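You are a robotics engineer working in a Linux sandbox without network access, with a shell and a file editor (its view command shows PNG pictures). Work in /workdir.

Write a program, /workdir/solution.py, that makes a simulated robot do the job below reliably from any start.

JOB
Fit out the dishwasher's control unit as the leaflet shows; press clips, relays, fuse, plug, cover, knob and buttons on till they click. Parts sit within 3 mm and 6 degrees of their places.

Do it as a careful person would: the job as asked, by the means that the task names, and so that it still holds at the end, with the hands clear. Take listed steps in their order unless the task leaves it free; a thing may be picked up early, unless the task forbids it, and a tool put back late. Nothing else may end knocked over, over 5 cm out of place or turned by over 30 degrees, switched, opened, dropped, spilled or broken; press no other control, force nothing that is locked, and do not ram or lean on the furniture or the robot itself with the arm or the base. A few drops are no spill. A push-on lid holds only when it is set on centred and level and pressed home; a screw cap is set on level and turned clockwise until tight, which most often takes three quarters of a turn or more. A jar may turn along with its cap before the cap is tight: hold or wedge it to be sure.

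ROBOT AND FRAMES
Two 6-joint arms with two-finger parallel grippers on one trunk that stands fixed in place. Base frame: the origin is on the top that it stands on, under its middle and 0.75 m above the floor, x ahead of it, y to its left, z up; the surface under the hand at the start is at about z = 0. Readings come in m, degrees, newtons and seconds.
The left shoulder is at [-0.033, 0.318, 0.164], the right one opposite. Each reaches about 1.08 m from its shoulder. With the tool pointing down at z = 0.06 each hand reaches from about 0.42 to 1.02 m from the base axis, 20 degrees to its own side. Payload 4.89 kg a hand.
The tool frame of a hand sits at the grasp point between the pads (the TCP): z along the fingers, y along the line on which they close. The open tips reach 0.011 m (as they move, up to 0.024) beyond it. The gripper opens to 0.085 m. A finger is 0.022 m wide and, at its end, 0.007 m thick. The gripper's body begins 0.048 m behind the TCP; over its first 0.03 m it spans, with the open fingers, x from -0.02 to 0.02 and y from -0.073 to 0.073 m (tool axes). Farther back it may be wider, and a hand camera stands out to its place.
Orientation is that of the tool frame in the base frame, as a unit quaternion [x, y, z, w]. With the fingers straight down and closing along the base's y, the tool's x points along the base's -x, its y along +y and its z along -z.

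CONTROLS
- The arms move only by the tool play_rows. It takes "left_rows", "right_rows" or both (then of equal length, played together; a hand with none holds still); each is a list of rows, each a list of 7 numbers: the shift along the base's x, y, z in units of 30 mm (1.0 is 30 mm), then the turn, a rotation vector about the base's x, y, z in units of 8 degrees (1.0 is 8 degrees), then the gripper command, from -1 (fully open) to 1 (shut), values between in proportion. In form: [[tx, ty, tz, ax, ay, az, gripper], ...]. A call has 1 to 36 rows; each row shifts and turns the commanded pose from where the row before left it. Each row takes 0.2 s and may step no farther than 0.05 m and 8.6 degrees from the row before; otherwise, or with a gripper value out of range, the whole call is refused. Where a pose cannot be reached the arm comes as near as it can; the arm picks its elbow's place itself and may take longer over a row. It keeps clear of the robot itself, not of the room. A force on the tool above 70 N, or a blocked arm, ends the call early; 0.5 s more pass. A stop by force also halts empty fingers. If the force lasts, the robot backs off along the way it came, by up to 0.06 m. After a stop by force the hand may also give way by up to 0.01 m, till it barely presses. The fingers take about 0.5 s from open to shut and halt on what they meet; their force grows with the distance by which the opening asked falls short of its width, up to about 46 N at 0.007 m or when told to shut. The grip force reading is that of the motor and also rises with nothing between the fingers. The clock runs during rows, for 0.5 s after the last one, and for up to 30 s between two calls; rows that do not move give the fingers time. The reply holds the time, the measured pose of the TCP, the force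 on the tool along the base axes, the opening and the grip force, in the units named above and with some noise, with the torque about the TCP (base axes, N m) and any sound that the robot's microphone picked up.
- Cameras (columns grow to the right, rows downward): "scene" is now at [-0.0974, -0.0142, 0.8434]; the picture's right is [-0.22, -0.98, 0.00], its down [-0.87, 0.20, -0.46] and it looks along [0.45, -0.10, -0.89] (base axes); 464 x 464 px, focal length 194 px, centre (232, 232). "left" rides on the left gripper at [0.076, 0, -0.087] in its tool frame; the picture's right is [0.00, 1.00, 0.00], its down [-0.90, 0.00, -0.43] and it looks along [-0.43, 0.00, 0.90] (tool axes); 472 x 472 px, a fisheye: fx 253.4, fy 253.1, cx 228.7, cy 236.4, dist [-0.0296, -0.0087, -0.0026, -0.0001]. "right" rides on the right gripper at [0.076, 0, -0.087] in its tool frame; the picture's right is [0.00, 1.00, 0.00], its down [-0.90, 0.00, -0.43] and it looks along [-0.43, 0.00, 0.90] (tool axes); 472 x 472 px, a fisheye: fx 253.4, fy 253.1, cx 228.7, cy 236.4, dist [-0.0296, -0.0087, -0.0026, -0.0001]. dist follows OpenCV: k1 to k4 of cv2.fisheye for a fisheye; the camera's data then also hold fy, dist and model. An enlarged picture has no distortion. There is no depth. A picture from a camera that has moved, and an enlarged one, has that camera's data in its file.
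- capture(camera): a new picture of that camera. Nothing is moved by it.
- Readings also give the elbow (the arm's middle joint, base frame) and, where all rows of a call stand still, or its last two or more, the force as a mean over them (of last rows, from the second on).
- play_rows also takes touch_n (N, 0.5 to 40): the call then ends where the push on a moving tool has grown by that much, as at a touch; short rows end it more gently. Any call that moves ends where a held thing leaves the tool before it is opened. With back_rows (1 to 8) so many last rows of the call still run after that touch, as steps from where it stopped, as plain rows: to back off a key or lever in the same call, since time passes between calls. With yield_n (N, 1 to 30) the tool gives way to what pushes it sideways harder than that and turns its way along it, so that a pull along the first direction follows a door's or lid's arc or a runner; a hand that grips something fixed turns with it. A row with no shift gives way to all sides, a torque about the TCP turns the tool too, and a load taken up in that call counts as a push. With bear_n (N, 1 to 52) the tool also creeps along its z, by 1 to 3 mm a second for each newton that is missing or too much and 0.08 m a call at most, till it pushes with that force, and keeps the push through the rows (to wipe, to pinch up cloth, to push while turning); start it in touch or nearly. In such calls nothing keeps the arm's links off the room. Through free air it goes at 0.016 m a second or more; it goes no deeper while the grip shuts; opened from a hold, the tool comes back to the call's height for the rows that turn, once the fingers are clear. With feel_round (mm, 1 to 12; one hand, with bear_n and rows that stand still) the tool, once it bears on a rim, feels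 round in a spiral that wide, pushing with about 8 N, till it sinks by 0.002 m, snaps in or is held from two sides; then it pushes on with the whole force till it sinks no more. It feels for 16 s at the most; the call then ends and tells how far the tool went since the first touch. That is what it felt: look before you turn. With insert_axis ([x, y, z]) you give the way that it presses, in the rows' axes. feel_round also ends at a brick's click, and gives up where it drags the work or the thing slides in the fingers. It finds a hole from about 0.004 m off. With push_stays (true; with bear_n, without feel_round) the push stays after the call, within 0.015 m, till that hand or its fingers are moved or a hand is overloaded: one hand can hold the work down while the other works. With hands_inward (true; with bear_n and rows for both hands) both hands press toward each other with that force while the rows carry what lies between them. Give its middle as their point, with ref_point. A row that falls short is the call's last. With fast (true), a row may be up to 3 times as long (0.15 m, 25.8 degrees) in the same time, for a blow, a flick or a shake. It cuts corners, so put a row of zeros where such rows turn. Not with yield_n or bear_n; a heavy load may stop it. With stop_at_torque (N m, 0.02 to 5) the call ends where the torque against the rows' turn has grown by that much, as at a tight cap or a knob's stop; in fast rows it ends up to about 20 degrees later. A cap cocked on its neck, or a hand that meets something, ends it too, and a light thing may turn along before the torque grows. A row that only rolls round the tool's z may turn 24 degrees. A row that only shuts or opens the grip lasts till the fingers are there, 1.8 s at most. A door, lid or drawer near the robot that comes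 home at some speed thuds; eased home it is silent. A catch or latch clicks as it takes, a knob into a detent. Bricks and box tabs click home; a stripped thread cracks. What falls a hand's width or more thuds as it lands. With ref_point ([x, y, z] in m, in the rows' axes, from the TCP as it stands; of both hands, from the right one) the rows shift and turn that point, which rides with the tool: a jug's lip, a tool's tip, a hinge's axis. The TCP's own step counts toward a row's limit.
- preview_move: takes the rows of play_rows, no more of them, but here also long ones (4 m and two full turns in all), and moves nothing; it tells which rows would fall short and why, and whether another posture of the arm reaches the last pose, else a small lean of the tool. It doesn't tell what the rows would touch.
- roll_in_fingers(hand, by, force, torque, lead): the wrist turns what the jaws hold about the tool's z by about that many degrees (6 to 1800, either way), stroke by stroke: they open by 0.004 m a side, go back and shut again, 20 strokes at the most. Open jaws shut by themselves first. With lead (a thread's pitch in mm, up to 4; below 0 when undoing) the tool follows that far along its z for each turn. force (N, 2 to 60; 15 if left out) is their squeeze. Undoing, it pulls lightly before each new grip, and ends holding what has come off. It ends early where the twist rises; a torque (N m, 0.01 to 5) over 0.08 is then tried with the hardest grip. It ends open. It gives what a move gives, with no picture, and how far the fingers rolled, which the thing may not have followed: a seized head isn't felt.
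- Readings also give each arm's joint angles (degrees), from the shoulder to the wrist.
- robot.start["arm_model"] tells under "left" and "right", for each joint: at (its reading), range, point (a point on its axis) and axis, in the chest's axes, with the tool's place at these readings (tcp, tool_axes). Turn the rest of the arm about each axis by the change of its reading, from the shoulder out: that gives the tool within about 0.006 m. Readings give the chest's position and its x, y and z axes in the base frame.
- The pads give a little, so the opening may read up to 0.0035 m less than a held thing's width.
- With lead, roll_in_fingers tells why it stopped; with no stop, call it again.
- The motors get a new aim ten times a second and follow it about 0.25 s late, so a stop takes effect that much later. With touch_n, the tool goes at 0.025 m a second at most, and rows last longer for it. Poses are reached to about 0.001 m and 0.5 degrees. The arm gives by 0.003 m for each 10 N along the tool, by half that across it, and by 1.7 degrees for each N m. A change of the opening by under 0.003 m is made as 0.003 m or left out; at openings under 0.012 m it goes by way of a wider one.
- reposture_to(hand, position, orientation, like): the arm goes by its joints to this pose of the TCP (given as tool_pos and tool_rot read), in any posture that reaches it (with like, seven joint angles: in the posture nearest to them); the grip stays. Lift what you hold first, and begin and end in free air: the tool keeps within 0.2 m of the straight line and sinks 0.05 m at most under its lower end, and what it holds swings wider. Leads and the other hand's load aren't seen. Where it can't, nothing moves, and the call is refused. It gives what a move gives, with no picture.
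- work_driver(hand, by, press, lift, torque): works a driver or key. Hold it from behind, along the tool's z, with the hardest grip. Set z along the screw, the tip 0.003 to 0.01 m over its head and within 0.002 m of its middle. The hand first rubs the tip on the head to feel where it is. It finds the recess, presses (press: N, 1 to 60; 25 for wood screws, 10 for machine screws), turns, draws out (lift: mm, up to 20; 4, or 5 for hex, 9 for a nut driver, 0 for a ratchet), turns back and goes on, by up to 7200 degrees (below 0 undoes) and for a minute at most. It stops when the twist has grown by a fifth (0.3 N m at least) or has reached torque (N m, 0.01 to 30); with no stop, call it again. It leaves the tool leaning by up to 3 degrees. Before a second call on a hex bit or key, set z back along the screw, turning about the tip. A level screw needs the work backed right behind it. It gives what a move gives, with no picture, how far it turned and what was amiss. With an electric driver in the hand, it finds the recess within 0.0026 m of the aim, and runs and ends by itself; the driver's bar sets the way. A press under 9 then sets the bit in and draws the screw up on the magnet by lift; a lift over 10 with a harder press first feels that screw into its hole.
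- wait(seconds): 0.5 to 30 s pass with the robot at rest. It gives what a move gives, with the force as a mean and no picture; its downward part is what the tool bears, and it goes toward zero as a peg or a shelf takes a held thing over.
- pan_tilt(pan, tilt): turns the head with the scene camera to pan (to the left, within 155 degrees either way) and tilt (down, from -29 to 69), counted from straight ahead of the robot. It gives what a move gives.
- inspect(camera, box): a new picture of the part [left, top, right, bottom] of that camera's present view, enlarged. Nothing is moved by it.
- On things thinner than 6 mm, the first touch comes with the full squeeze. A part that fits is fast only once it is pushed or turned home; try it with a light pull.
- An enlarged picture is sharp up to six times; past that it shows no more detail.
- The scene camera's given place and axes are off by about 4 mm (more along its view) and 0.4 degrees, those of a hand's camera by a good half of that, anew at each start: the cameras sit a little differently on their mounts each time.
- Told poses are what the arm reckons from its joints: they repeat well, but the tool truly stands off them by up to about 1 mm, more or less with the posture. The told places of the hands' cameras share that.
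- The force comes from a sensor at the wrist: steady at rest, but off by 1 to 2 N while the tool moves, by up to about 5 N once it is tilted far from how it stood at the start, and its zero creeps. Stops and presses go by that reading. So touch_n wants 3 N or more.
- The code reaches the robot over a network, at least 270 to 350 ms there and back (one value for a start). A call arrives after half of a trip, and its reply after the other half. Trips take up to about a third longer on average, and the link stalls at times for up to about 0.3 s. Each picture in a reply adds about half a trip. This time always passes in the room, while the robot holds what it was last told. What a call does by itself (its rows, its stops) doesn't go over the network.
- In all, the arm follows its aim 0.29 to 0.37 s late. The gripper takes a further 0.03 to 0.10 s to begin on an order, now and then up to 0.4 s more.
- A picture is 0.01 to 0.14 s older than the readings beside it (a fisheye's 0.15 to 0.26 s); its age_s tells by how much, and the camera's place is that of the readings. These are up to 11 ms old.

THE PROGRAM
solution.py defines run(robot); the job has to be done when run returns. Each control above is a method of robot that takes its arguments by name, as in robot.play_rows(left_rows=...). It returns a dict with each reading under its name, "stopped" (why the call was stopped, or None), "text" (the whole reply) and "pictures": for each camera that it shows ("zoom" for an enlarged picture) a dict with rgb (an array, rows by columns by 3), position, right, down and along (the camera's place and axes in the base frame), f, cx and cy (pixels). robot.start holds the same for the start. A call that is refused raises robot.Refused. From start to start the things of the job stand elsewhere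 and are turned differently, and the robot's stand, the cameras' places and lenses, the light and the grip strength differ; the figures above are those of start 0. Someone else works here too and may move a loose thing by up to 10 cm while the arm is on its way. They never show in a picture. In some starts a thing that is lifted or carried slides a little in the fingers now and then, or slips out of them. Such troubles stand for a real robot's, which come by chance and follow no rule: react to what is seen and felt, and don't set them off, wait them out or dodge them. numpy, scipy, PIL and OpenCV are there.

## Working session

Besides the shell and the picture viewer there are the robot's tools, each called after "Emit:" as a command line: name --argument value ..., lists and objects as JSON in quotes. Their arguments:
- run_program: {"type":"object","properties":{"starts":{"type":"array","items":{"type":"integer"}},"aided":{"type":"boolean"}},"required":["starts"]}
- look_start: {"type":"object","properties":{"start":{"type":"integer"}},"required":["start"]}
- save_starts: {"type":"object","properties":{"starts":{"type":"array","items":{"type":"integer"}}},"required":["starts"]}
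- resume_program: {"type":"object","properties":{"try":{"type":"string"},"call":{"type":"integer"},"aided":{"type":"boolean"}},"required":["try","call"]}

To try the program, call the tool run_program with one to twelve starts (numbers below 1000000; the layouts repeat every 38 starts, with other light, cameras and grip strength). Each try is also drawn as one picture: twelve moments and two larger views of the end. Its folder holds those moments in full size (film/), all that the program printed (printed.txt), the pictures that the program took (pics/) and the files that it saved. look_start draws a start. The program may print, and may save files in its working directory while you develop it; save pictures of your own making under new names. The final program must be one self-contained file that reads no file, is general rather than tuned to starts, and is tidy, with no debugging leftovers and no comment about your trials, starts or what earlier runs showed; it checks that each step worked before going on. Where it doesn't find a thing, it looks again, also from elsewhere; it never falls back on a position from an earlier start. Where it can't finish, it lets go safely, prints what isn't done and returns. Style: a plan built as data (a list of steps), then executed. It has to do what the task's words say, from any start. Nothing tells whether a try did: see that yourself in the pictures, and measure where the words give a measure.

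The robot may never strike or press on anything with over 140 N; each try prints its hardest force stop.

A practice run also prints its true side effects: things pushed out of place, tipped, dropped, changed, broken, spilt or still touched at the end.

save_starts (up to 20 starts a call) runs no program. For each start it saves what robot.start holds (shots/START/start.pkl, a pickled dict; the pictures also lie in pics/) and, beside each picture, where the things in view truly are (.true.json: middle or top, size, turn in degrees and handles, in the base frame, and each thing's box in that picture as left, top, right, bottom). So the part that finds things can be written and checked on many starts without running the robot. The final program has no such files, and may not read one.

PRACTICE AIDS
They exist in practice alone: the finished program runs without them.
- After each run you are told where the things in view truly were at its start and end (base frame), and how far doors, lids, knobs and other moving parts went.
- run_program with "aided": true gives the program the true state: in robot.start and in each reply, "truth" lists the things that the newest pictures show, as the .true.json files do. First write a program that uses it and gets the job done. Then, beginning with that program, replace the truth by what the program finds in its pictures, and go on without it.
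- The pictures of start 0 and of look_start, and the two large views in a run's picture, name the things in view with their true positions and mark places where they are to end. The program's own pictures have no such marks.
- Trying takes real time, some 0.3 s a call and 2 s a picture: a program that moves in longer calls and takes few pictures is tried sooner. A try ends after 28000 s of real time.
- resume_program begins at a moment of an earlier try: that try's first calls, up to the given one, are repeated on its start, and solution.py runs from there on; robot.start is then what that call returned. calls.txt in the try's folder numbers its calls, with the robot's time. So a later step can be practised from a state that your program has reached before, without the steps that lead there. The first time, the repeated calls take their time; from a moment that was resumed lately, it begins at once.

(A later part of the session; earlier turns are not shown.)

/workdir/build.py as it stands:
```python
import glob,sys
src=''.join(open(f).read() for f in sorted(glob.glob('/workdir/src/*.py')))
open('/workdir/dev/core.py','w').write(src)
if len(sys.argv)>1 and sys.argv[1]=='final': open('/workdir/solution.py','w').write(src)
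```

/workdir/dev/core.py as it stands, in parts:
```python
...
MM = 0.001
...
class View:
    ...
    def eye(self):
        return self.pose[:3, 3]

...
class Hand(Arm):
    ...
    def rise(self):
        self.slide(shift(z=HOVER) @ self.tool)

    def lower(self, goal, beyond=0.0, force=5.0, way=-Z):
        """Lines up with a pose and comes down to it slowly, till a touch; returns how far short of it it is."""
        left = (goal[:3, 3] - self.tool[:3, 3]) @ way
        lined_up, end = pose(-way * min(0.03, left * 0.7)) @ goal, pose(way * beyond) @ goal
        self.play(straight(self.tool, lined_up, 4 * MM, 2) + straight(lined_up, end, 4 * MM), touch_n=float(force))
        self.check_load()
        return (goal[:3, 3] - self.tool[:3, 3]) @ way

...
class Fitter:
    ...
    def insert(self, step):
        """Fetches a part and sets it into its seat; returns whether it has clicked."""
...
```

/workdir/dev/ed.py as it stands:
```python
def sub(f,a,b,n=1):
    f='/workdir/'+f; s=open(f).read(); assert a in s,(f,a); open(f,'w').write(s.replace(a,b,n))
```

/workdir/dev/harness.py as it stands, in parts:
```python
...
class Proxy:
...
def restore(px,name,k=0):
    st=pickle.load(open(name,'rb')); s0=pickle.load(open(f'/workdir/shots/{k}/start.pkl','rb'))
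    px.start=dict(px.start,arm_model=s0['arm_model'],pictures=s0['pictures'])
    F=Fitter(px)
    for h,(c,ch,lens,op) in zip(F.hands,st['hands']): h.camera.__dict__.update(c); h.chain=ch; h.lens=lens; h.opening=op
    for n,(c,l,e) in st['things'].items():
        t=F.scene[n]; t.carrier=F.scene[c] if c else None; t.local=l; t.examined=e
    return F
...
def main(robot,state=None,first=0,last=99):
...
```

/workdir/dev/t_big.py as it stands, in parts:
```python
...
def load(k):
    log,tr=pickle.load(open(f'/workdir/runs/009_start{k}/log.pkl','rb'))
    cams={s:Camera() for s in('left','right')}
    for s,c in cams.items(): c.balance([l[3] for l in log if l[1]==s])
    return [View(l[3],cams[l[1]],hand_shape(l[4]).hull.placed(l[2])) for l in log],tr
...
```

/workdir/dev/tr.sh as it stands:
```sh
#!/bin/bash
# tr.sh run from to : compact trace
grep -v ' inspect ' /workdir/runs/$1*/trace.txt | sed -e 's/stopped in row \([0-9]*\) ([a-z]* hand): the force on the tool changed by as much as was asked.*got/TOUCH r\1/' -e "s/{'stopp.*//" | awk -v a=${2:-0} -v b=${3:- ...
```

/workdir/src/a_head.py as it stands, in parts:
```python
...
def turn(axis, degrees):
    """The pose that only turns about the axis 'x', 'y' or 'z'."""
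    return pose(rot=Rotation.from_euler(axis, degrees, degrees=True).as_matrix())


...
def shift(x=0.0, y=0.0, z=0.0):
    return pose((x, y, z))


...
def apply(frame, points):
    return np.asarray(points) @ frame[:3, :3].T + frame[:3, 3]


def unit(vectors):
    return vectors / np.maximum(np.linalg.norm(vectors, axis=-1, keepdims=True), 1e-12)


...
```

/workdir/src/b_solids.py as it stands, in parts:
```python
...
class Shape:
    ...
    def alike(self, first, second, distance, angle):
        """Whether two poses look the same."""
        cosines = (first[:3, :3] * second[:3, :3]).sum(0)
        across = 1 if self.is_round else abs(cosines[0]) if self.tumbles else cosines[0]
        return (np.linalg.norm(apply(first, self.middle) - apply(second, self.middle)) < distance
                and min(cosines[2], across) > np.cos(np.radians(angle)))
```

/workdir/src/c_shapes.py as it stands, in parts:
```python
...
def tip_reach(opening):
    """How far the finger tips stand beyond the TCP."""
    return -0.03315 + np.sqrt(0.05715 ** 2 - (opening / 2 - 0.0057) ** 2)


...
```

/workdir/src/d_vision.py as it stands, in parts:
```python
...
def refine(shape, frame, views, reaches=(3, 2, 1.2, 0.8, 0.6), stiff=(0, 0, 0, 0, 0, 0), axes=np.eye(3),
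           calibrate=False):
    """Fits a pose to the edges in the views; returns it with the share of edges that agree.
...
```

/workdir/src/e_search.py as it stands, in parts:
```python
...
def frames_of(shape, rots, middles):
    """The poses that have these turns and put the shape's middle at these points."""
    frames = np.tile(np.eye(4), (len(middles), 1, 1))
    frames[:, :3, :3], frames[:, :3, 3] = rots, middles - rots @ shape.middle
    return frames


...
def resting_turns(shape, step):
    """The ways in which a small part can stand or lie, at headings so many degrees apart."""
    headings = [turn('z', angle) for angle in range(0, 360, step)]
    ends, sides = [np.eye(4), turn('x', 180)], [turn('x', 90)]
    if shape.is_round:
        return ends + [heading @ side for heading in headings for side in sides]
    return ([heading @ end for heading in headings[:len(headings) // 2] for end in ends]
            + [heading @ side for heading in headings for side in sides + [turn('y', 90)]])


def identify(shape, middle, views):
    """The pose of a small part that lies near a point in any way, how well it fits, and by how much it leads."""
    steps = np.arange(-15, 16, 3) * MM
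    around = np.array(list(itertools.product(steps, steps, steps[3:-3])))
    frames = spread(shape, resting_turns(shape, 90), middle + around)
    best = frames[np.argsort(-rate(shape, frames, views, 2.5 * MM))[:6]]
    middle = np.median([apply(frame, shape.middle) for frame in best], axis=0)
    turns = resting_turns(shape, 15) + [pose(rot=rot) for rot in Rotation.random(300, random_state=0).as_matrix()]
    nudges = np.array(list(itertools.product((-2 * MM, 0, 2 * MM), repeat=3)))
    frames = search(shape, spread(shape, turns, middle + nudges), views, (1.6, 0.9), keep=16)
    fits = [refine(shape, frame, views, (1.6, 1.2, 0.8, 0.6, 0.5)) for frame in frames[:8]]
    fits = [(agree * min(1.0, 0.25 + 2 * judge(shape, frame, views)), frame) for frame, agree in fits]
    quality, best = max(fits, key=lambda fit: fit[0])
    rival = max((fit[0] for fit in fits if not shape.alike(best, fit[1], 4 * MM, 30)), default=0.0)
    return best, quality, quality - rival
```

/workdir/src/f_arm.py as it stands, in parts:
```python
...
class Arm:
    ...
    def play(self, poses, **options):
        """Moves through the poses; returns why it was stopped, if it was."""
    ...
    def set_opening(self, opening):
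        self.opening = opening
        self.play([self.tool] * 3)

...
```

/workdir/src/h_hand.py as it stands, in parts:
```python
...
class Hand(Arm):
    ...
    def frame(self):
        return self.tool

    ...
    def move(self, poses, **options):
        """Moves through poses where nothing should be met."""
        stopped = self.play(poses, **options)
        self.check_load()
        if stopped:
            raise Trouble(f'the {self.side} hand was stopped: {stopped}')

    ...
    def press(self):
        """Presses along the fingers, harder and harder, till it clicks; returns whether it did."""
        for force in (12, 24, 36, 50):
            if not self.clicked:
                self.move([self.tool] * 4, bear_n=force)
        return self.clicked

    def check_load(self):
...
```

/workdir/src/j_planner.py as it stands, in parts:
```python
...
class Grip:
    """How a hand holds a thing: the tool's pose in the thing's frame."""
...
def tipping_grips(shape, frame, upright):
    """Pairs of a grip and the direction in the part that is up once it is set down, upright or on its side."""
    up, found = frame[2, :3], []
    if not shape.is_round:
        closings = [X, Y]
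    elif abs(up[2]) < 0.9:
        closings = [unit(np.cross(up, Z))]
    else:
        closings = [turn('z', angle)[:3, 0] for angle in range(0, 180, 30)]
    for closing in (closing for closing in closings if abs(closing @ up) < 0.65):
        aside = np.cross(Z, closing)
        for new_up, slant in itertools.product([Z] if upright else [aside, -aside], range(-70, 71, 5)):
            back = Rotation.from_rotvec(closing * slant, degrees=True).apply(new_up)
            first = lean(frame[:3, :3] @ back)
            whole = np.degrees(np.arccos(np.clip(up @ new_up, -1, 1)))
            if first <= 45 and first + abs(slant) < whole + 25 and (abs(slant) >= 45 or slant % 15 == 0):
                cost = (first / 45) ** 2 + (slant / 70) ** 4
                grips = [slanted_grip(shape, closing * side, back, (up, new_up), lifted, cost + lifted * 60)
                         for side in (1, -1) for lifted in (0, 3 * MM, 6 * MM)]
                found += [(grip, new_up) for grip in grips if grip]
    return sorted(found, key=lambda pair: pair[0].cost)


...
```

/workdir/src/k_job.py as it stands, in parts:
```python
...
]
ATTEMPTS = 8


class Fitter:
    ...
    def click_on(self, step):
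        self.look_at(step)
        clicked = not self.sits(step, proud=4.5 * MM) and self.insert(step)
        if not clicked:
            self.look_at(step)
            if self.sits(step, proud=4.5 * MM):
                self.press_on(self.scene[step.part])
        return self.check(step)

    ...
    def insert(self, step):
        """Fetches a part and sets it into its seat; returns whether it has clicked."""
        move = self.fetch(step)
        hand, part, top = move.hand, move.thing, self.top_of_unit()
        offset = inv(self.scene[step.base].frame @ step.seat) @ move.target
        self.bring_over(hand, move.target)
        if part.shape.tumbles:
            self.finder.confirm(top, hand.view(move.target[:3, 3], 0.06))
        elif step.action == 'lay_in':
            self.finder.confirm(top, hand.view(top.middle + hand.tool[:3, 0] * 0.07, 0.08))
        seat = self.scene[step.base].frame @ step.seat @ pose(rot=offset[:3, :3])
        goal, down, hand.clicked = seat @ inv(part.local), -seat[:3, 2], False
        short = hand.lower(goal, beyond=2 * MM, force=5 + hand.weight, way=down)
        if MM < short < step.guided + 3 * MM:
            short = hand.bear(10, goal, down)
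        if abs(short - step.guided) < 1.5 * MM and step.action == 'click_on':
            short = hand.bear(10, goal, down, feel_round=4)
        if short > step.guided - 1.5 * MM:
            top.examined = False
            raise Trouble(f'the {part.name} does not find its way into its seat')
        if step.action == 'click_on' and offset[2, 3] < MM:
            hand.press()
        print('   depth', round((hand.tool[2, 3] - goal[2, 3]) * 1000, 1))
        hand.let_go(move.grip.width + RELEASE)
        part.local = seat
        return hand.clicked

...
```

```bash
cd /workdir && ls start0 start0/pics v | head -40; bash dev/tr.sh 014 0 999 | tail -40; python -c "
import pickle
t=pickle.load(open('truth.pkl','rb'))
print(type(t)); 
k=list(t)[0] if isinstance(t,dict) else 0
for x in t[k]: print(x)
"
```

```text
start0:
pics

start0/pics:
000_left.json
000_left.png
000_right.json
000_right.png
000_scene.json
000_scene.png

v:
a.png
b.png
#   short 0.6
48 t191.8 r n3  p[355.7, -371.9, 35.9] f[-0.6, 0.0, 0.1] g14.8  
49 t193.8 r n5  p[355.8, -372.1, 85.5] f[-0.3, -0.1, -0.3] g14.8  
51 t198.0 r n14  p[222.7, -63.4, 107.3] f[0.1, -0.2, -0.1] g14.8  
#   confirm card 0.88 err[-0.3, -0.4, -1.2] lean0/0 yaw-90/-90.0
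54 t203.1 r n15 {'touch_n': 5.3} p[224.0, -62.9, 54.2] f[-0.3, -0.4, 1.4] g14.8 TOUCH r15"}
#   short 2.3
55 t204.8 r n4 {'bear_n': 10} p[224.0, -62.9, 54.0] f[-1.8, -2.1, 9.6] g14.8  
#   borne 2.1  False
56 t207.0 r n3  p[224.0, -62.9, 54.2] f[-0.3, 0.1, 0.0] g20.0  {'heard': 'snap'}
57 t209.0 r n5  p[224.0, -62.9, 100.7] f[-0.1, 0.0, -0.2] g20.0  
59 t212.3 r n10  p[364.9, -220.2, 221.2] f[-0.1, 0.2, -0.3] g20.0  
62 t216.1 r n10  p[266.9, -55.2, 220.4] f[0.1, -0.3, 0.0] g20.0  
# examine card 2 0.78 err[-0.7, -0.3, -0.9] lean0/0 yaw-90/-90.0
#   glimpse first clip False 0.78 err[-0.3, -0.4, -2.2] lean0/0 yaw-150/66.0
65 t219.7 r n8  p[314.1, -118.2, 118.3] f[-0.1, -0.1, 0.1] g20.0  
68 t223.1 r n8  p[248.3, -8.6, 117.6] f[0.0, -0.2, -0.1] g20.0  
# examine first clip 2 [0.9 0.9] err[-0.2, 0.1, -0.6] lean1/0 yaw-155/66.0
# STEP first clip True saved s3
71 t229.5 r n19  p[524.1, -426.0, 92.3] f[0.0, 0.0, -0.1] g20.0  
74 t232.9 r n8  p[460.0, -316.2, 92.8] f[-0.3, -0.2, 0.0] g20.0  
# examine second clip 2 [0.92 0.92] err[-0.2, -0.2, -0.5] lean1/0 yaw-10/-37.0
#   no move second clip 0.1s
#   no move second clip 0.3s
#   no move second clip 0.1s
#   no move second clip 0.3s
#   no move second clip 0.1s
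#   no move second clip 0.3s
#   no move second clip 0.1s
#   no move second clip 0.3s
#   no move second clip 0.1s
#   no move second clip 0.3s
#   no move second clip 0.1s
#   no move second clip 0.3s
#   no move second clip 0.1s
#   no move second clip 0.3s
#   no move second clip 0.1s
#   no move second clip 0.3s
# STEP second clip False saved s4
77 t242.0 r n14  p[400.2, -608.6, 319.8] f[0.2, 0.3, 0.0] g20.0  
<class 'dict'>
{'name': 'control housing', 'centre': [0.268, -0.12, 0.028], 'size': [0.22, 0.13, 0.038], 'yaw': -90.0, 'tilt': 0, 'foot_top_z': [0.009, 0.047], 'box': [354, 82, 465, 180]}
{'name': 'circuit card', 'centre': [0.263, 0.145, 0.044], 'size': [0.17, 0.112, 0.053], 'yaw': 93.0, 'tilt': 0, 'foot_top_z': [0.017, 0.07], 'box': [448, 117, 496, 187]}
{'name': 'white clip', 'centre': [0.356, -0.372, 0.016], 'size': [0.015, 0.015, 0.014], 'yaw': 59.0, 'tilt': 0, 'foot_top_z': [0.009, 0.023], 'box': [288, 159, 300, 170]}
{'name': 'white clip', 'centre': [0.434, -0.37, 0.007], 'size': [0.015, 0.015, 0.014], 'yaw': -37.0, 'tilt': 0, 'foot_top_z': [0.0, 0.014], 'box': [285, 204, 295, 214]}
{'name': 'blue relay', 'centre': [0.413, 0.189, 0.018], 'size': [0.028, 0.017, 0.028], 'yaw': 73.0, 'tilt': 90, 'foot_top_z': [0.009, 0.026], 'box': [470, 206, 480, 220]}
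{'name': 'blue relay', 'centre': [0.469, -0.082, 0.009], 'size': [0.028, 0.017, 0.028], 'yaw': -68.0, 'tilt': 90, 'foot_top_z': [0.0, 0.017], 'box': [404, 220, 417, 236]}
{'name': 'orange relay', 'centre': [0.452, -0.188, 0.011], 'size': [0.028, 0.021, 0.031], 'yaw': 105.0, 'tilt': 90, 'foot_top_z': [0.0, 0.021], 'box': [369, 212, 385, 232]}
{'name': 'fuse', 'centre': [0.471, -0.008, 0.007], 'size': [0.024, 0.013, 0.025], 'yaw': 65.0, 'tilt': 90, 'foot_top_z': [0.0, 0.013], 'box': [424, 223, 435, 236]}
{'name': 'coding plug', 'centre': [0.385, -0.128, 0.023], 'size': [0.016, 0.02, 0.024], 'yaw': -90.0, 'tilt': 0, 'foot_top_z': [0.011, 0.035], 'box': [402, 186, 415, 200]}
{'name': 'control cover', 'centre': [0.268, -0.375, 0.036], 'size': [0.22, 0.13, 0.053], 'yaw': -90.0, 'tilt': 0, 'foot_top_z': [0.009, 0.062], 'box': [221, 64, 381, 162]}
{'name': 'program knob', 'centre': [0.385, -0.21, 0.019], 'size': [0.032, 0.032, 0.02], 'yaw': -90.0, 'tilt': 0, 'foot_top_z': [0.009, 0.029], 'box': [365, 177, 386, 199]}
{'name': 'green button', 'centre': [0.385, -0.28, 0.017], 'size': [0.018, 0.018, 0.015], 'yaw': -90.0, 'tilt': 0, 'foot_top_z': [0.009, 0.024], 'box': [337, 179, 349, 191]}
{'name': 'red button', 'centre': [0.452, -0.312, 0.008], 'size': [0.018, 0.018, 0.015], 'yaw': -47.0, 'tilt': 180, 'foot_top_z': [0.0, 0.015], 'box': [315, 213, 326, 225]}
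{'name': 'teal napkin', 'centre': [0.42, -0.605, 0.019], 'corners': [[0.496, -0.645, 0.008], [0.415, -0.513, 0.004], [0.327, -0.591, 0.01], [0.414, -0.694, 0.024]], 'top_z': 0.062, 'own_corners': [[0.491, -0.613, 0.002], [0.465, -0.687, 0.001], [0.424, -0.636, 0.049], [0.442, -0.522, 0.001]], 'lies_open': 0.26, 'box': [103, 143, 207, 242]}
{'name': 'control unit leaflet', 'centre': [0.62, -0.128, 0.133], 'size': [0.398, 0.193, 0.265], 'yaw': -88.0, 'tilt': 0, 'foot_top_z': [0.0, 0.265], 'box': [283, 244, 489, 423]}
{'name': 'control unit parts board', 'centre': [0.31, -0.13, 0.009], 'size': [0.73, 0.23, 0.017], 'yaw': -90.0, 'tilt': 0, 'foot_top_z': [0.0, 0.017], 'box': [214, 65, 499, 220]}
```

View /workdir/start0/pics/000_scene.png

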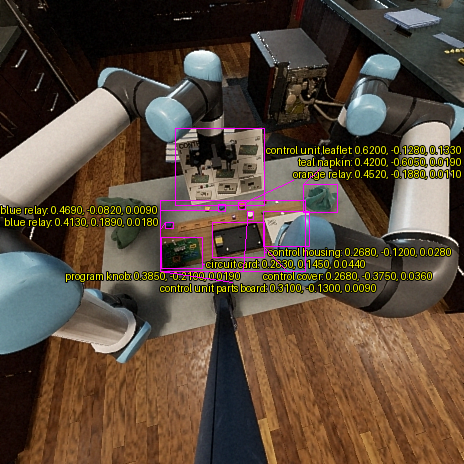

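```bash
cd /workdir && ls runs/014_start0 runs/010_start0 && tail -30 runs/014_start0/calls.txt | cut -c1-200; cat runs/014_start0/printed.txt | tail -40; bash dev/tr.sh 011 50 70
```

```text
runs/010_start0:
calls.txt
film.png
printed.txt
s0.pkl
solution.py
trace.txt

runs/014_start0:
calls.txt
film.png
printed.txt
s1.pkl
s2.pkl
s3.pkl
s4.pkl
solution.py
trace.txt
views.pkl
114 191.8 s play_rows
115 193.8 s play_rows
116 194.2 s preview_move
117 198.0 s play_rows
118 198.3 s inspect
119 198.8 s inspect
120 203.1 s play_rows
121 204.8 s play_rows
122 207.0 s play_rows
123 209.0 s play_rows
124 209.3 s preview_move
125 212.3 s play_rows
126 212.6 s inspect
127 213.1 s preview_move
128 216.1 s play_rows
129 216.4 s inspect
130 217.1 s preview_move
131 219.7 s play_rows
132 220.0 s inspect
133 220.5 s preview_move
134 223.1 s play_rows
135 223.4 s inspect
136 224.7 s preview_move
137 229.5 s play_rows
138 229.8 s inspect
139 230.3 s preview_move
140 232.9 s play_rows
141 233.2 s inspect
142 238.2 s preview_move
143 242.0 s play_rows
   depth 2.1
[63] examine card 2 0.78 err[-0.7, -0.3, -0.9] lean0/0 yaw-90/-90.0
[63]   glimpse first clip False 0.78 err[-0.3, -0.4, -2.2] lean0/0 yaw-150/66.0
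[69] examine first clip 2 [0.9 0.9] err[-0.2, 0.1, -0.6] lean1/0 yaw-155/66.0
   offset [-0.4  0.3  1.6]
[69] STEP first clip True saved s3
[75] examine second clip 2 [0.92 0.92] err[-0.2, -0.2, -0.5] lean1/0 yaw-10/-37.0
   offset [159.  122.4 -26.8]
[75]   no move second clip 0.1s
[75]   no move second clip 0.3s
second clip: no hand can take the second clip
   offset [159.  122.4 -26.8]
[75]   no move second clip 0.1s
[75]   no move second clip 0.3s
second clip: no hand can take the second clip
   offset [159.  122.4 -26.8]
[75]   no move second clip 0.1s
[75]   no move second clip 0.3s
second clip: no hand can take the second clip
   offset [159.  122.4 -26.8]
[75]   no move second clip 0.1s
[75]   no move second clip 0.3s
second clip: no hand can take the second clip
   offset [159.  122.4 -26.8]
[75]   no move second clip 0.1s
[75]   no move second clip 0.3s
second clip: no hand can take the second clip
   offset [159.  122.4 -26.8]
[75]   no move second clip 0.1s
[75]   no move second clip 0.3s
second clip: no hand can take the second clip
   offset [159.  122.4 -26.8]
[75]   no move second clip 0.1s
[75]   no move second clip 0.3s
second clip: no hand can take the second clip
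   offset [159.  122.4 -26.8]
[75]   no move second clip 0.1s
[75]   no move second clip 0.3s
second clip: no hand can take the second clip
[75] STEP second clip False saved s4
50 t196.0 r n14  p[400.6, -609.1, 320.1] f[0.1, 0.1, -0.3] g85.2  
#   move l first clip w15 o29 lean 1>0 up0 to [223. -63.  31.] 0.9s
53 t204.3 l n32  p[354.8, -371.0, 84.5] f[0.4, -0.3, 0.5] g29.2  
#   confirm first clip 0.91 err[-1.2, 0.3, -0.4] lean0/0 yaw146/59.0
55 t206.4 l n3  p[354.8, -372.1, 85.5] f[0.5, 0.6, 0.8] g29.2  
56 t208.0 l n3  p[354.8, -372.1, 85.5] f[0.3, 0.2, 0.6] g29.2  
57 t209.6 l n3  p[355.1, -371.0, 85.5] f[0.1, 0.6, 0.7] g29.2  
58 t213.1 l n13 {'touch_n': 5.0} p[355.4, -371.1, 35.8] f[-0.7, 0.1, 1.0] g29.2  
59 t214.9 l n3  p[355.4, -371.1, 35.9] f[-0.6, 0.1, 1.2] g14.8  
60 t216.9 l n5  p[355.1, -371.5, 86.0] f[-0.4, 0.2, 0.3] g14.8  
62 t221.1 l n14  p[223.5, -62.3, 108.2] f[0.1, -0.5, 1.0] g14.8  
#   confirm card 0.86 err[-0.6, 0.5, -0.9] lean0/0 yaw-90/-90.0
65 t224.8 l n9 {'touch_n': 5.0} p[222.6, -62.2, 72.9] f[0.4, 1.0, 0.0] g14.8  
66 t226.8 l n5 {'touch_n': 5} p[222.7, -62.2, 54.5] f[0.0, 0.7, 1.3] g14.8  
# short -0.0024089228038128396
67 t228.6 l n4 {'bear_n': 8} p[223.0, -62.5, 54.3] f[-0.8, 1.3, 8.0] g14.8  
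# 8 [ 0.29 -0.15 -2.61] [-0.8  1.3  8. ] []
68 t230.4 l n4 {'bear_n': 15} p[223.0, -62.0, 53.3] f[-2.5, 4.0, 14.0] g14.8  {'heard': 'snap'}
# 15 [ 0.29  0.35 -3.61] [-2.5  4.  14. ] ['heard']
69 t232.2 l n4 {'bear_n': 25} p[222.9, -62.1, 53.2] f[-4.3, 5.5, 23.4] g14.8  
# 25 [ 0.19  0.25 -3.71] [-4.3  5.5 23.4] []
70 t234.0 l n4 {'bear_n': 35} p[222.9, -62.2, 52.9] f[-5.8, 7.9, 33.4] g14.8  
# 35 [ 0.19  0.15 -4.01] [-5.8  7.9 33.4] []
```

```bash
cd /workdir && cat > solution.py <<'EOF'
import sys; sys.path.insert(0,'/workdir/dev')
from harness import *
def run(robot):
    px=Proxy(robot)
    F=restore(px,'/workdir/runs/014_start0/s3.pkl')
    h=F.hands[0]
    def p(tag): print(tag,np.round(h.tool[:3,3]*1000,1),h.force,round(h.gap*1000,1),h.reply.get('heard'))
    top=h.tool.copy()
    h.set_opening(0); p('shut')
    g=top.copy(); g[2,3]=0.0406+tip_reach(0)
    h.lower(g,beyond=.004); p('touch')
    for f in (5,10,15,25,40,50):
        h.play([h.tool]*4,bear_n=f); p(f)
    h.rise(); p('up')
    h.set_opening(.022)
    g[2,3]=0.0325+tip_reach(.015)
    h.lower(g); p('down')
    h.set_opening(0); p('grip')
    for k in range(3):
        h.play([shift(z=.001)@h.tool]*3); p('pull')
    h.set_opening(.022); h.rise()
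    r=robot.capture(camera='right')
    print([x for x in r['truth'] if 'clip' in x['name']])
EOF
```

```text
(no output)
```

Emit:
resume_program --try "014_start0" --call 123 --aided true

```text
start 0: the program ran to its end; ended at 245 s after 18 calls; force stops 0; side effects: none; picture: runs/015_start0/film.png
truly, at the start (base frame, m): control housing middle [0.268, -0.12, 0.028], turned -90.0 degrees; circuit card middle [0.263, 0.145, 0.044], turned 93.0 degrees; white clip middle [0.356, -0.372, 0.016], turned 59.0 degrees; white clip middle [0.434, -0.37, 0.007], turned -37.0 degrees; blue relay middle [0.413, 0.189, 0.018], turned 73.0 degrees; blue relay middle [0.469, -0.082, 0.009], turned -68.0 degrees; orange relay middle [0.452, -0.188, 0.011], turned 105.0 degrees; fuse middle [0.471, -0.008, 0.007], turned 65.0 degrees; coding plug middle [0.385, -0.128, 0.023], turned -90.0 degrees; control cover middle [0.268, -0.375, 0.036], turned -90.0 degrees; program knob middle [0.385, -0.21, 0.019], turned -90.0 degrees; green button middle [0.385, -0.28, 0.017], turned -90.0 degrees; red button middle [0.452, -0.312, 0.008], turned -47.0 degrees; teal napkin middle [0.42, -0.605, 0.019], its own corners [[0.491, -0.613, 0.002], [0.465, -0.687, 0.001], [0.424, -0.636, 0.049], [0.442, -0.522, 0.001]], 26% lying open; control unit leaflet middle [0.62, -0.128, 0.133], turned -88.0 degrees; control unit parts board middle [0.31, -0.13, 0.009], turned -90.0 degrees
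truly, at the end (base frame, m): control housing middle [0.268, -0.12, 0.028], turned -90.0 degrees; circuit card middle [0.268, -0.137, 0.051], turned -90.0 degrees; white clip middle [0.224, -0.063, 0.035], turned 69.0 degrees; white clip middle [0.434, -0.37, 0.007], turned -37.0 degrees; blue relay middle [0.414, 0.189, 0.018], turned 73.0 degrees; blue relay middle [0.469, -0.082, 0.009], turned -68.0 degrees; orange relay middle [0.452, -0.188, 0.011], turned 105.0 degrees; fuse middle [0.471, -0.008, 0.007], turned 65.0 degrees; coding plug middle [0.385, -0.128, 0.023], turned -90.0 degrees; control cover middle [0.268, -0.375, 0.036], turned -90.0 degrees; program knob middle [0.385, -0.21, 0.019], turned -90.0 degrees; green button middle [0.385, -0.28, 0.017], turned -90.0 degrees; red button middle [0.452, -0.312, 0.008], turned -47.0 degrees; control unit parts board middle [0.31, -0.13, 0.009], turned -90.0 degrees; green shorts middle [0.502, 0.379, 0.031], its own corners (two of the hem, then the upper outer ends) [[0.542, 0.425, 0.001], [0.436, 0.406, 0.001], [0.424, 0.394, 0.034], [0.499, 0.484, 0.002]], the middle of its top edge [0.422, 0.344, 0.057], 22% lying open; control unit leaflet middle [0.62, -0.128, 0.133], turned -88.0 degrees
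shut [224.1 -62.7 100.6] [-0.1 -0.1 -0.2] 0.0 None
touch [224.1 -62.8  66. ] [-0.9 -0.3  1.2] 0.0 None
5 [224.3 -62.7  65.9] [-1.4 -1.1  5.7] 0.0 None
10 [224.3 -62.8  65.8] [-1.9  0.7  8.6] 0.0 None
15 [224.2 -62.7  65.6] [-0.6 -1.3 13.7] 0.0 None
25 [224.5 -62.6  65.4] [-2.9 -3.6 24.7] 0.0 None
40 [224.5 -62.4  65. ] [-3.5 -7.5 41.7] 0.0 None
50 [224.6 -62.2  65. ] [-5.1 -9.2 50.5] 0.0 None
up [222.6 -63.   96.9] [-0.3 -0.1 -0.6] 0.0 None
down [224.3 -63.3  56.8] [-0.3  0.2  0. ] 22.0 None
grip [224.3 -62.8  57. ] [-0.3  0.1  0.2] 14.8 None
pull [224.4 -62.9  57.8] [ 0.1  0.1 -1. ] 14.8 None
pull [224.3 -63.   58.5] [ 0.3 -0.2 -1.6] 14.8 None
pull [224.3 -63.3  59.5] [ 0.5 -0.1 -4.8] 14.8 None
[{'name': 'white clip', 'centre': [0.224, -0.063, 0.035], 'size': [0.015, 0.015, 0.014], 'yaw': 69.0, 'tilt': 0, 'foot_top_z': [0.028, 0.042]}, {'name': 'white clip', 'centre': [0.434, -0.37, 0.007], 'size': [0.015, 0.015, 0.014], 'yaw': -37.0, 'tilt': 0, 'foot_top_z': [0.0, 0.014]}]
```

```bash
cd /workdir
cat > /tmp/e1.py <<'EOF'
import sys; sys.path.insert(0,'/workdir/dev')
from ed import sub
sub('src/h_hand.py','''        for force in (12, 24, 36, 50):
            if not self.clicked:
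                self.move([self.tool] * 4, bear_n=force)
        return self.clicked
''','''        for force in (20, 35, 52):
            self.move([self.tool] * 5, bear_n=force)
            if self.clicked:
                break
        self.move([self.tool] * 4, bear_n=2)
        return self.clicked
''')
sub('src/j_planner.py','''    if shape.is_round:
        return [Grip(Z * (shape.size[2] - depth * MM), turn('z', angle)[:3, 1], Z, shape.size[0], (11 - depth) / 10)
                for depth in (11, 8) for angle in range(0, 360, 30)]
    return [Grip(Z * (shape.size[2] - depth * MM), axis * side, Z, axis @ shape.size, (14 - depth) / 10 + cost)
            for depth in (14, 9) for axis, cost in ((Y, 0), (X, 0.2)) for side in (1, -1)]


def slanted_grip(shape, closing, back, ups, lifted, cost):
    """A grip as deep as the table allows in two stances of a small part; None if that holds too little."""
    width = shape.size[0] if shape.is_round else np.abs(closing) @ shape.size
    tips, across = shape.core.mean(0) - back * 5 * MM, np.cross(back, closing)
''','''    if shape.is_round:
        depths, closings = (11, 8), [(turn('z', angle)[:3, 1], 0) for angle in range(0, 360, 30)]
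    else:
        depths, closings = (14, 9), [(Y, 0), (-Y, 0), (X, 0.2), (-X, 0.2)]
    return [Grip(Z * (shape.size[2] - depth * MM) + np.cross(Z, closing) * aside * MM, closing, Z,
                 width_of(shape, closing), cost + (depths[0] - depth + abs(aside)) / 10)
            for depth in depths for closing, cost in closings for aside in (0, 5, -5)]


def width_of(shape, closing):
    return shape.size[0] if shape.is_round else np.abs(closing) @ shape.size


def slanted_grip(shape, closing, back, ups, lifted, aside, cost):
    """A grip as deep as the table allows in two stances of a small part; None if that holds too little."""
    width, across = width_of(shape, closing), np.cross(back, closing)
    tips = shape.core.mean(0) - back * 5 * MM + across * aside
''')
sub('src/j_planner.py','''                grips = [slanted_grip(shape, closing * side, back, (up, new_up), lifted, cost + lifted * 60)
                         for side in (1, -1) for lifted in (0, 3 * MM, 6 * MM)]
''','''                grips = [slanted_grip(shape, closing * side, back, (up, new_up), lifted * MM, aside * MM,
                                      cost + 0.06 * (lifted + abs(aside)))
                         for side in (1, -1) for lifted in (0, 3, 6) for aside in (0, 5, -5)]
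''')
sub('src/j_planner.py','''        aside = np.cross(Z, closing)
        for new_up, slant in itertools.product([Z] if upright else [aside, -aside], range(-70, 71, 5)):''','''        flank = np.cross(Z, closing)
        for new_up, slant in itertools.product([Z] if upright else [flank, -flank], range(-70, 71, 5)):''')
sub('src/e_search.py','''    rival = max((fit[0] for fit in fits if not shape.alike(best, fit[1], 4 * MM, 30)), default=0.0)
    return best, quality, quality - rival
''','''    rival = max((fit[0] for fit in fits if not shape.alike(best, fit[1], 4 * MM, 30)), default=0.0)
    return level_if_it_fits(shape, best, views), quality, quality - rival


def level_if_it_fits(shape, frame, views):
    """The nearest pose in which a small part rests on a face, unless the views speak against it."""
    up = frame[2, :3]
    if shape.is_round:
        face = np.sign(up[2]) * Z if abs(up[2]) > 0.7 else unit(up * [1, 1, 0])
    else:
        face = np.sign(up) * np.eye(3)[np.argmax(np.abs(up))]
    rot = Rotation.align_vectors([Z], [frame[:3, :3] @ face])[0].as_matrix() @ frame[:3, :3]
    level = frames_of(shape, rot[None], apply(frame, shape.middle)[None])[0]
    level, agree = refine(shape, level, views, (1.2, 0.8, 0.6, 0.5), stiff=(0, 0, 0, 1, 1, 0))
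    return level if agree > refine(shape, frame, views, (0.5,))[1] - 0.06 and up @ face > 0.98 else frame
''')
sub('src/k_job.py','''        if MM < short < step.guided + 3 * MM:
            short''','''        if (PROUD if step.action == 'click_on' else MM) < short < step.guided + 3 * MM:
            short''')
sub('src/k_job.py','''ATTEMPTS = 8
''','''ATTEMPTS = 8
PROUD = 4 * MM  # a part that is set on but not yet pressed home stands at most so high above its seat
''')
sub('src/k_job.py','proud=4.5 * MM','proud=PROUD',2)
EOF
python /tmp/e1.py && python build.py && cat > solution.py <<'EOF'
import sys; sys.path.insert(0,'/workdir/dev')
from harness import *
def run(robot): main(robot,'/workdir/runs/014_start0/s3.pkl',3)
EOF
```

```text
(no output)
```

Emit:
resume_program --try "014_start0" --call 135 --aided true

```text
start 0: the program ran to its end; ended at 1194 s after 755 calls; force stops 0; side effects: none; picture: runs/016_start0/film.png
truly, at the start (base frame, m): control housing middle [0.268, -0.12, 0.028], turned -90.0 degrees; circuit card middle [0.263, 0.145, 0.044], turned 93.0 degrees; white clip middle [0.356, -0.372, 0.016], turned 59.0 degrees; white clip middle [0.434, -0.37, 0.007], turned -37.0 degrees; blue relay middle [0.413, 0.189, 0.018], turned 73.0 degrees; blue relay middle [0.469, -0.082, 0.009], turned -68.0 degrees; orange relay middle [0.452, -0.188, 0.011], turned 105.0 degrees; fuse middle [0.471, -0.008, 0.007], turned 65.0 degrees; coding plug middle [0.385, -0.128, 0.023], turned -90.0 degrees; control cover middle [0.268, -0.375, 0.036], turned -90.0 degrees; program knob middle [0.385, -0.21, 0.019], turned -90.0 degrees; green button middle [0.385, -0.28, 0.017], turned -90.0 degrees; red button middle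 [0.452, -0.312, 0.008], turned -47.0 degrees; teal napkin middle [0.42, -0.605, 0.019], its own corners [[0.491, -0.613, 0.002], [0.465, -0.687, 0.001], [0.424, -0.636, 0.049], [0.442, -0.522, 0.001]], 26% lying open; control unit leaflet middle [0.62, -0.128, 0.133], turned -88.0 degrees; control unit parts board middle [0.31, -0.13, 0.009], turned -90.0 degrees
truly, at the end (base frame, m): control housing middle [0.272, -0.119, 0.028], turned -89.0 degrees; circuit card middle [0.273, -0.136, 0.051], turned -89.0 degrees; white clip middle [0.228, -0.063, 0.035], turned 67.0 degrees; white clip middle [0.318, -0.21, 0.034], turned -36.0 degrees; blue relay middle [0.105, 0.258, 0.014], turned 125.0 degrees; blue relay middle [0.304, -0.077, 0.042], turned -89.0 degrees; orange relay middle [0.452, -0.188, 0.011], turned 105.0 degrees; fuse middle [0.471, -0.008, 0.007], turned 65.0 degrees; coding plug middle [0.385, -0.128, 0.023], turned -90.0 degrees; control cover middle [0.268, -0.375, 0.036], turned -90.0 degrees; program knob middle [0.385, -0.21, 0.019], turned -90.0 degrees; green button middle [0.385, -0.28, 0.017], turned -90.0 degrees; red button middle [0.452, -0.312, 0.008], turned -47.0 degrees; teal napkin middle [0.42, -0.605, 0.019], its own corners [[0.491, -0.613, 0.002], [0.465, -0.687, 0.001], [0.424, -0.636, 0.049], [0.442, -0.522, 0.001]], 26% lying open; green shorts middle [0.502, 0.379, 0.031], its own corners (two of the hem, then the upper outer ends) [[0.542, 0.425, 0.001], [0.436, 0.406, 0.001], [0.424, 0.394, 0.034], [0.499, 0.484, 0.002]], the middle of its top edge [0.422, 0.344, 0.057], 22% lying open
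77/0 yaw-62/121.0
[274] examine second blue relay FAILED [0.33 0.  ] err[1.0, 0.5, -4.1] lean78/0 yaw-58/121.0
[304] examine second blue relay 2 [0.73 0.22] err[-0.4, 1.2, -0.8] lean0/0 yaw121/121.0
[312] examine card 2 0.79 err[-0.8, -0.3, -0.6] lean0/0 yaw-89/-89.0
   offset [-308.9 -136.4  -27.9]
[315]   move l second blue relay w17 o31 lean 0>0 up0 to [ 304. -116.   27.] 0.1s
[318]   confirm second blue relay 0.94 err[-0.7, 1.0, -0.8] lean0/0 yaw122/121.0
[319]   short 0.4
second blue relay: the fingers did not get hold of the second blue relay
[328] examine second blue relay FAILED [0.1 0. ] err[58.3, -67.0, -0.8] lean0/0 yaw122/125.0
[355] examine second blue relay FAILED [0.19 0.02] err[-2.2, 0.8, -1.4] lean63/0 yaw-62/125.0
[388] examine second blue relay FAILED [0.22 0.02] err[121.9, -519.8, -30.4] lean162/1 yaw88/-89.0
[394] examine second blue relay FAILED [0.2 0. ] err[116.5, -464.4, -31.3] lean96/1 yaw4/-89.0
[400] examine second blue relay FAILED [0.16 0.  ] err[166.7, -525.2, -35.6] lean104/1 yaw-74/-89.0
[434] examine second blue relay FAILED [0.21 0.04] err[-4.9, 3.1, -5.2] lean178/0 yaw128/125.0
[440] examine second blue relay FAILED [0.13 0.01] err[-24.3, -9.7, -6.1] lean174/0 yaw36/125.0
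[446] examine second blue relay FAILED [0.01 0.  ] err[-46.7, -41.7, 2.0] lean92/0 yaw-16/125.0
second blue relay: the second blue relay is nowhere to be seen
[455] examine card 2 0.77 err[-0.8, -0.6, -0.7] lean0/0 yaw-89/-89.0
[485] examine second blue relay 2 [0.77 0.39] err[-1.4, 0.7, -0.0] lean0/0 yaw125/125.0
[493] examine card 2 0.8 err[-0.6, -0.3, -0.5] lean0/0 yaw-89/-89.0
   offset [-377.1 -195.4  -27.9]
[513]   no move second blue relay 0.8s
[547]   no move second blue relay 1.2s
second blue relay: no hand can take the second blue relay
   offset [-377.1 -195.4  -27.9]
[565]   no move second blue relay 0.7s
[599]   no move second blue relay 1.1s
second blue relay: no hand can take the second blue relay
   offset [-377.1 -195.4  -27.9]
[617]   no move second blue relay 0.7s
[651]   no move second blue relay 1.2s
second blue relay: no hand can take the second blue relay
   offset [-377.1 -195.4  -27.9]
[669]   no move second blue relay 0.8s
[703]   no move second blue relay 1.3s
second blue relay: no hand can take the second blue relay
   offset [-377.1 -195.4  -27.9]
[721]   no move second blue relay 0.8s
[755]   no move second blue relay 1.3s
second blue relay: no hand can take the second blue relay
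[755] STEP second blue relay False saved s6
```

```bash
cd /workdir; head -100 runs/016_start0/printed.txt | cut -c1-170
```

```text
[6] examine second clip 2 [0.92 0.92] err[-0.3, -0.1, -0.0] lean0/0 yaw1/-37.0
   offset [158.8 122.3 -26.3]
[7]   move r second clip w15 o29 lean 0>0 up0 to [ 311. -211.   30.] 1.3s
[10]   confirm second clip 0.96 err[-0.3, -0.3, -0.0] lean0/0 yaw1/-37.0
[11]   short 1.0
   grip [ 0.1 -0.2 -0.1] [0.  0.2 0. ] 0.95
[17]   confirm card 0.96 err[-0.6, -0.1, -1.0] lean0/0 yaw-90/-90.0
[18]   short 2.2
   depth 2.2
[26] examine second clip 2 [0.9 0.9] err[-0.4, 0.1, -0.4] lean0/0 yaw70/-37.0
   offset [-0.  -0.1  2.1]
[30]   short 0.1
[33]   pressed True [ 0.3 -0.3  3.9]
[40] examine card 2 0.79 err[-0.7, -0.2, -0.6] lean0/0 yaw-90/-90.0
[40]   glimpse second clip True 0.68 err[-0.6, -0.2, 0.2] lean3/0 yaw70/-37.0
   offset [0.3 0.2 0.9]
[40] STEP second clip True saved s4
[46] examine first blue relay 2 [0.92 0.52] err[-0.4, -0.1, -1.0] lean90/90 yaw-68/-68.0
   offset [ -2.1 182.2 -19.5]
[47]   move r first blue relay w28 o42 lean 30>60 up0 to [ 395. -439.    9.] 0.1s
[50]   confirm first blue relay 0.94 err[-0.2, -0.2, -1.0] lean90/90 yaw-68/-68.0
[51]   short 0.2
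   grip [ 0.2 -0.  -0. ] [-0.1  0.4  0. ] 0.95
[57]   short -0.0
[65] examine first blue relay 2 [0.92 0.46] err[-0.1, -0.6, -0.4] lean0/0 yaw90/-90.0
[66]   move r first blue relay w17 o31 lean 0>0 up0 to [299. -79.  27.] 0.0s
[69]   confirm first blue relay 0.97 err[0.3, -0.4, -0.4] lean0/0 yaw90/-90.0
[70]   short 0.4
   grip [-0.3  0.1 -0.2] [-0.2 -1.2  0.1] 0.94
[76]   confirm card 0.94 err[-0.3, 0.2, -0.9] lean0/0 yaw-90/-90.0
[77]   short 5.3
[78]   borne 4.4  False
[82]   pressed True [1.3 0.3 3.7]
   depth -1.2
[90] examine card 2 0.8 err[-0.5, 0.3, -0.9] lean0/0 yaw-90/-90.0
[90]   glimpse first blue relay True 0.88 err[-0.4, 0.1, 0.1] lean2/0 yaw91/-90.0
   offset [-1.1  0.3  0.2]
[90] STEP first blue relay True saved s5
[98] examine second blue relay 2 [0.82 0.27] err[-1.7, -0.1, -0.3] lean90/90 yaw73/73.0
   offset [-309.5   99.5   -9.5]
[99]   move l second blue relay w28 o42 lean 40>50 up0 to [163. 190.   0.] 0.1s
[102]   confirm second blue relay 0.73 err[-1.2, 0.7, -0.3] lean90/90 yaw74/73.0
[103]   short -0.5
   grip [ 1.8  0.  -0.9] [ 0.1  7.1 -0.1] 0.74
[109]   short -0.8
[120] examine second blue relay FAILED [0.43 0.12] err[-1.7, -0.6, -1.0] lean1/0 yaw120/120.0
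[146] examine second blue relay FAILED [0.35 0.  ] err[2.3, -2.0, -4.0] lean81/0 yaw-61/120.0
[176] examine second blue relay 2 [0.77 0.42] err[-1.3, -0.9, 1.2] lean0/0 yaw120/120.0
[184] examine card 2 0.8 err[-0.5, 0.3, -0.9] lean0/0 yaw-90/-90.0
[187]   move l second blue relay w17 o31 lean 0>0 up0 to [ 300. -117.   27.] 0.1s
[190]   confirm second blue relay 0.93 err[-0.4, -0.9, 1.2] lean0/0 yaw121/120.0
[191]   short 0.3
   grip [ 0.8  0.2 -0.2] [ 0.4  3.  -0.2] 0.9
[197]   confirm card 0.92 err[-0.9, 0.5, -0.4] lean0/0 yaw-90/-90.0
[198]   short 6.1
[199]   borne 6.1  False
[200]   borne 6.2 {'feel_round': 4} False
second blue relay: the second blue relay does not find its way into its seat
[204]   short 0.0
[214] examine card FAILED 0.37 err[-5.9, -0.5, -0.4] lean0/0 yaw-90/-89.0
[240] examine card 2 0.81 err[-0.7, -0.3, -0.8] lean0/0 yaw-89/-89.0
[248] examine second blue relay FAILED [0.3 0. ] err[2.8, -2.3, -3.8] lean77/0 yaw-62/121.0
[274] examine second blue relay FAILED [0.33 0.  ] err[1.0, 0.5, -4.1] lean78/0 yaw-58/121.0
[304] examine second blue relay 2 [0.73 0.22] err[-0.4, 1.2, -0.8] lean0/0 yaw121/121.0
[312] examine card 2 0.79 err[-0.8, -0.3, -0.6] lean0/0 yaw-89/-89.0
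   offset [-308.9 -136.4  -27.9]
[315]   move l second blue relay w17 o31 lean 0>0 up0 to [ 304. -116.   27.] 0.1s
[318]   confirm second blue relay 0.94 err[-0.7, 1.0, -0.8] lean0/0 yaw122/121.0
[319]   short 0.4
second blue relay: the fingers did not get hold of the second blue relay
[328] examine second blue relay FAILED [0.1 0. ] err[58.3, -67.0, -0.8] lean0/0 yaw122/125.0
[355] examine second blue relay FAILED [0.19 0.02] err[-2.2, 0.8, -1.4] lean63/0 yaw-62/125.0
[388] examine second blue relay FAILED [0.22 0.02] err[121.9, -519.8, -30.4] lean162/1 yaw88/-89.0
[394] examine second blue relay FAILED [0.2 0. ] err[116.5, -464.4, -31.3] lean96/1 yaw4/-89.0
[400] examine second blue relay FAILED [0.16 0.  ] err[166.7, -525.2, -35.6] lean104/1 yaw-74/-89.0
[434] examine second blue relay FAILED [0.21 0.04] err[-4.9, 3.1, -5.2] lean178/0 yaw128/125.0
[440] examine second blue relay FAILED [0.13 0.01] err[-24.3, -9.7, -6.1] lean174/0 yaw36/125.0
[446] examine second blue relay FAILED [0.01 0.  ] err[-46.7, -41.7, 2.0] lean92/0 yaw-16/125.0
second blue relay: the second blue relay is nowhere to be seen
[455] examine card 2 0.77 err[-0.8, -0.6, -0.7] lean0/0 yaw-89/-89.0
[485] examine second blue relay 2 [0.77 0.39] err[-1.4, 0.7, -0.0] lean0/0 yaw125/125.0
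[493] examine card 2 0.8 err[-0.6, -0.3, -0.5] lean0/0 yaw-89/-89.0
   offset [-377.1 -195.4  -27.9]
[513]   no move second blue relay 0.8s
[547]   no move second blue relay 1.2s
second blue relay: no hand can take the second blue relay
   offset [-377.1 -195.4  -27.9]
[565]   no move second blue relay 0.7s
[599]   no move second blue relay 1.1s
second blue relay: no hand can take the second blue relay
   offset [-377.1 -195.4  -27.9]
[617]   no move second blue relay 0.7s
[651]   no move second blue relay 1.2s
second blue relay: no hand can take the second blue relay
   offset [-377.1 -195.4  -27.9]
[669]   no move second blue relay 0.8s
[703]   no move second blue relay 1.3s
second blue relay: no hand can take the second blue relay
   offset [-377.1 -195.4  -27.9]
[721]   no move second blue relay 0.8s
```

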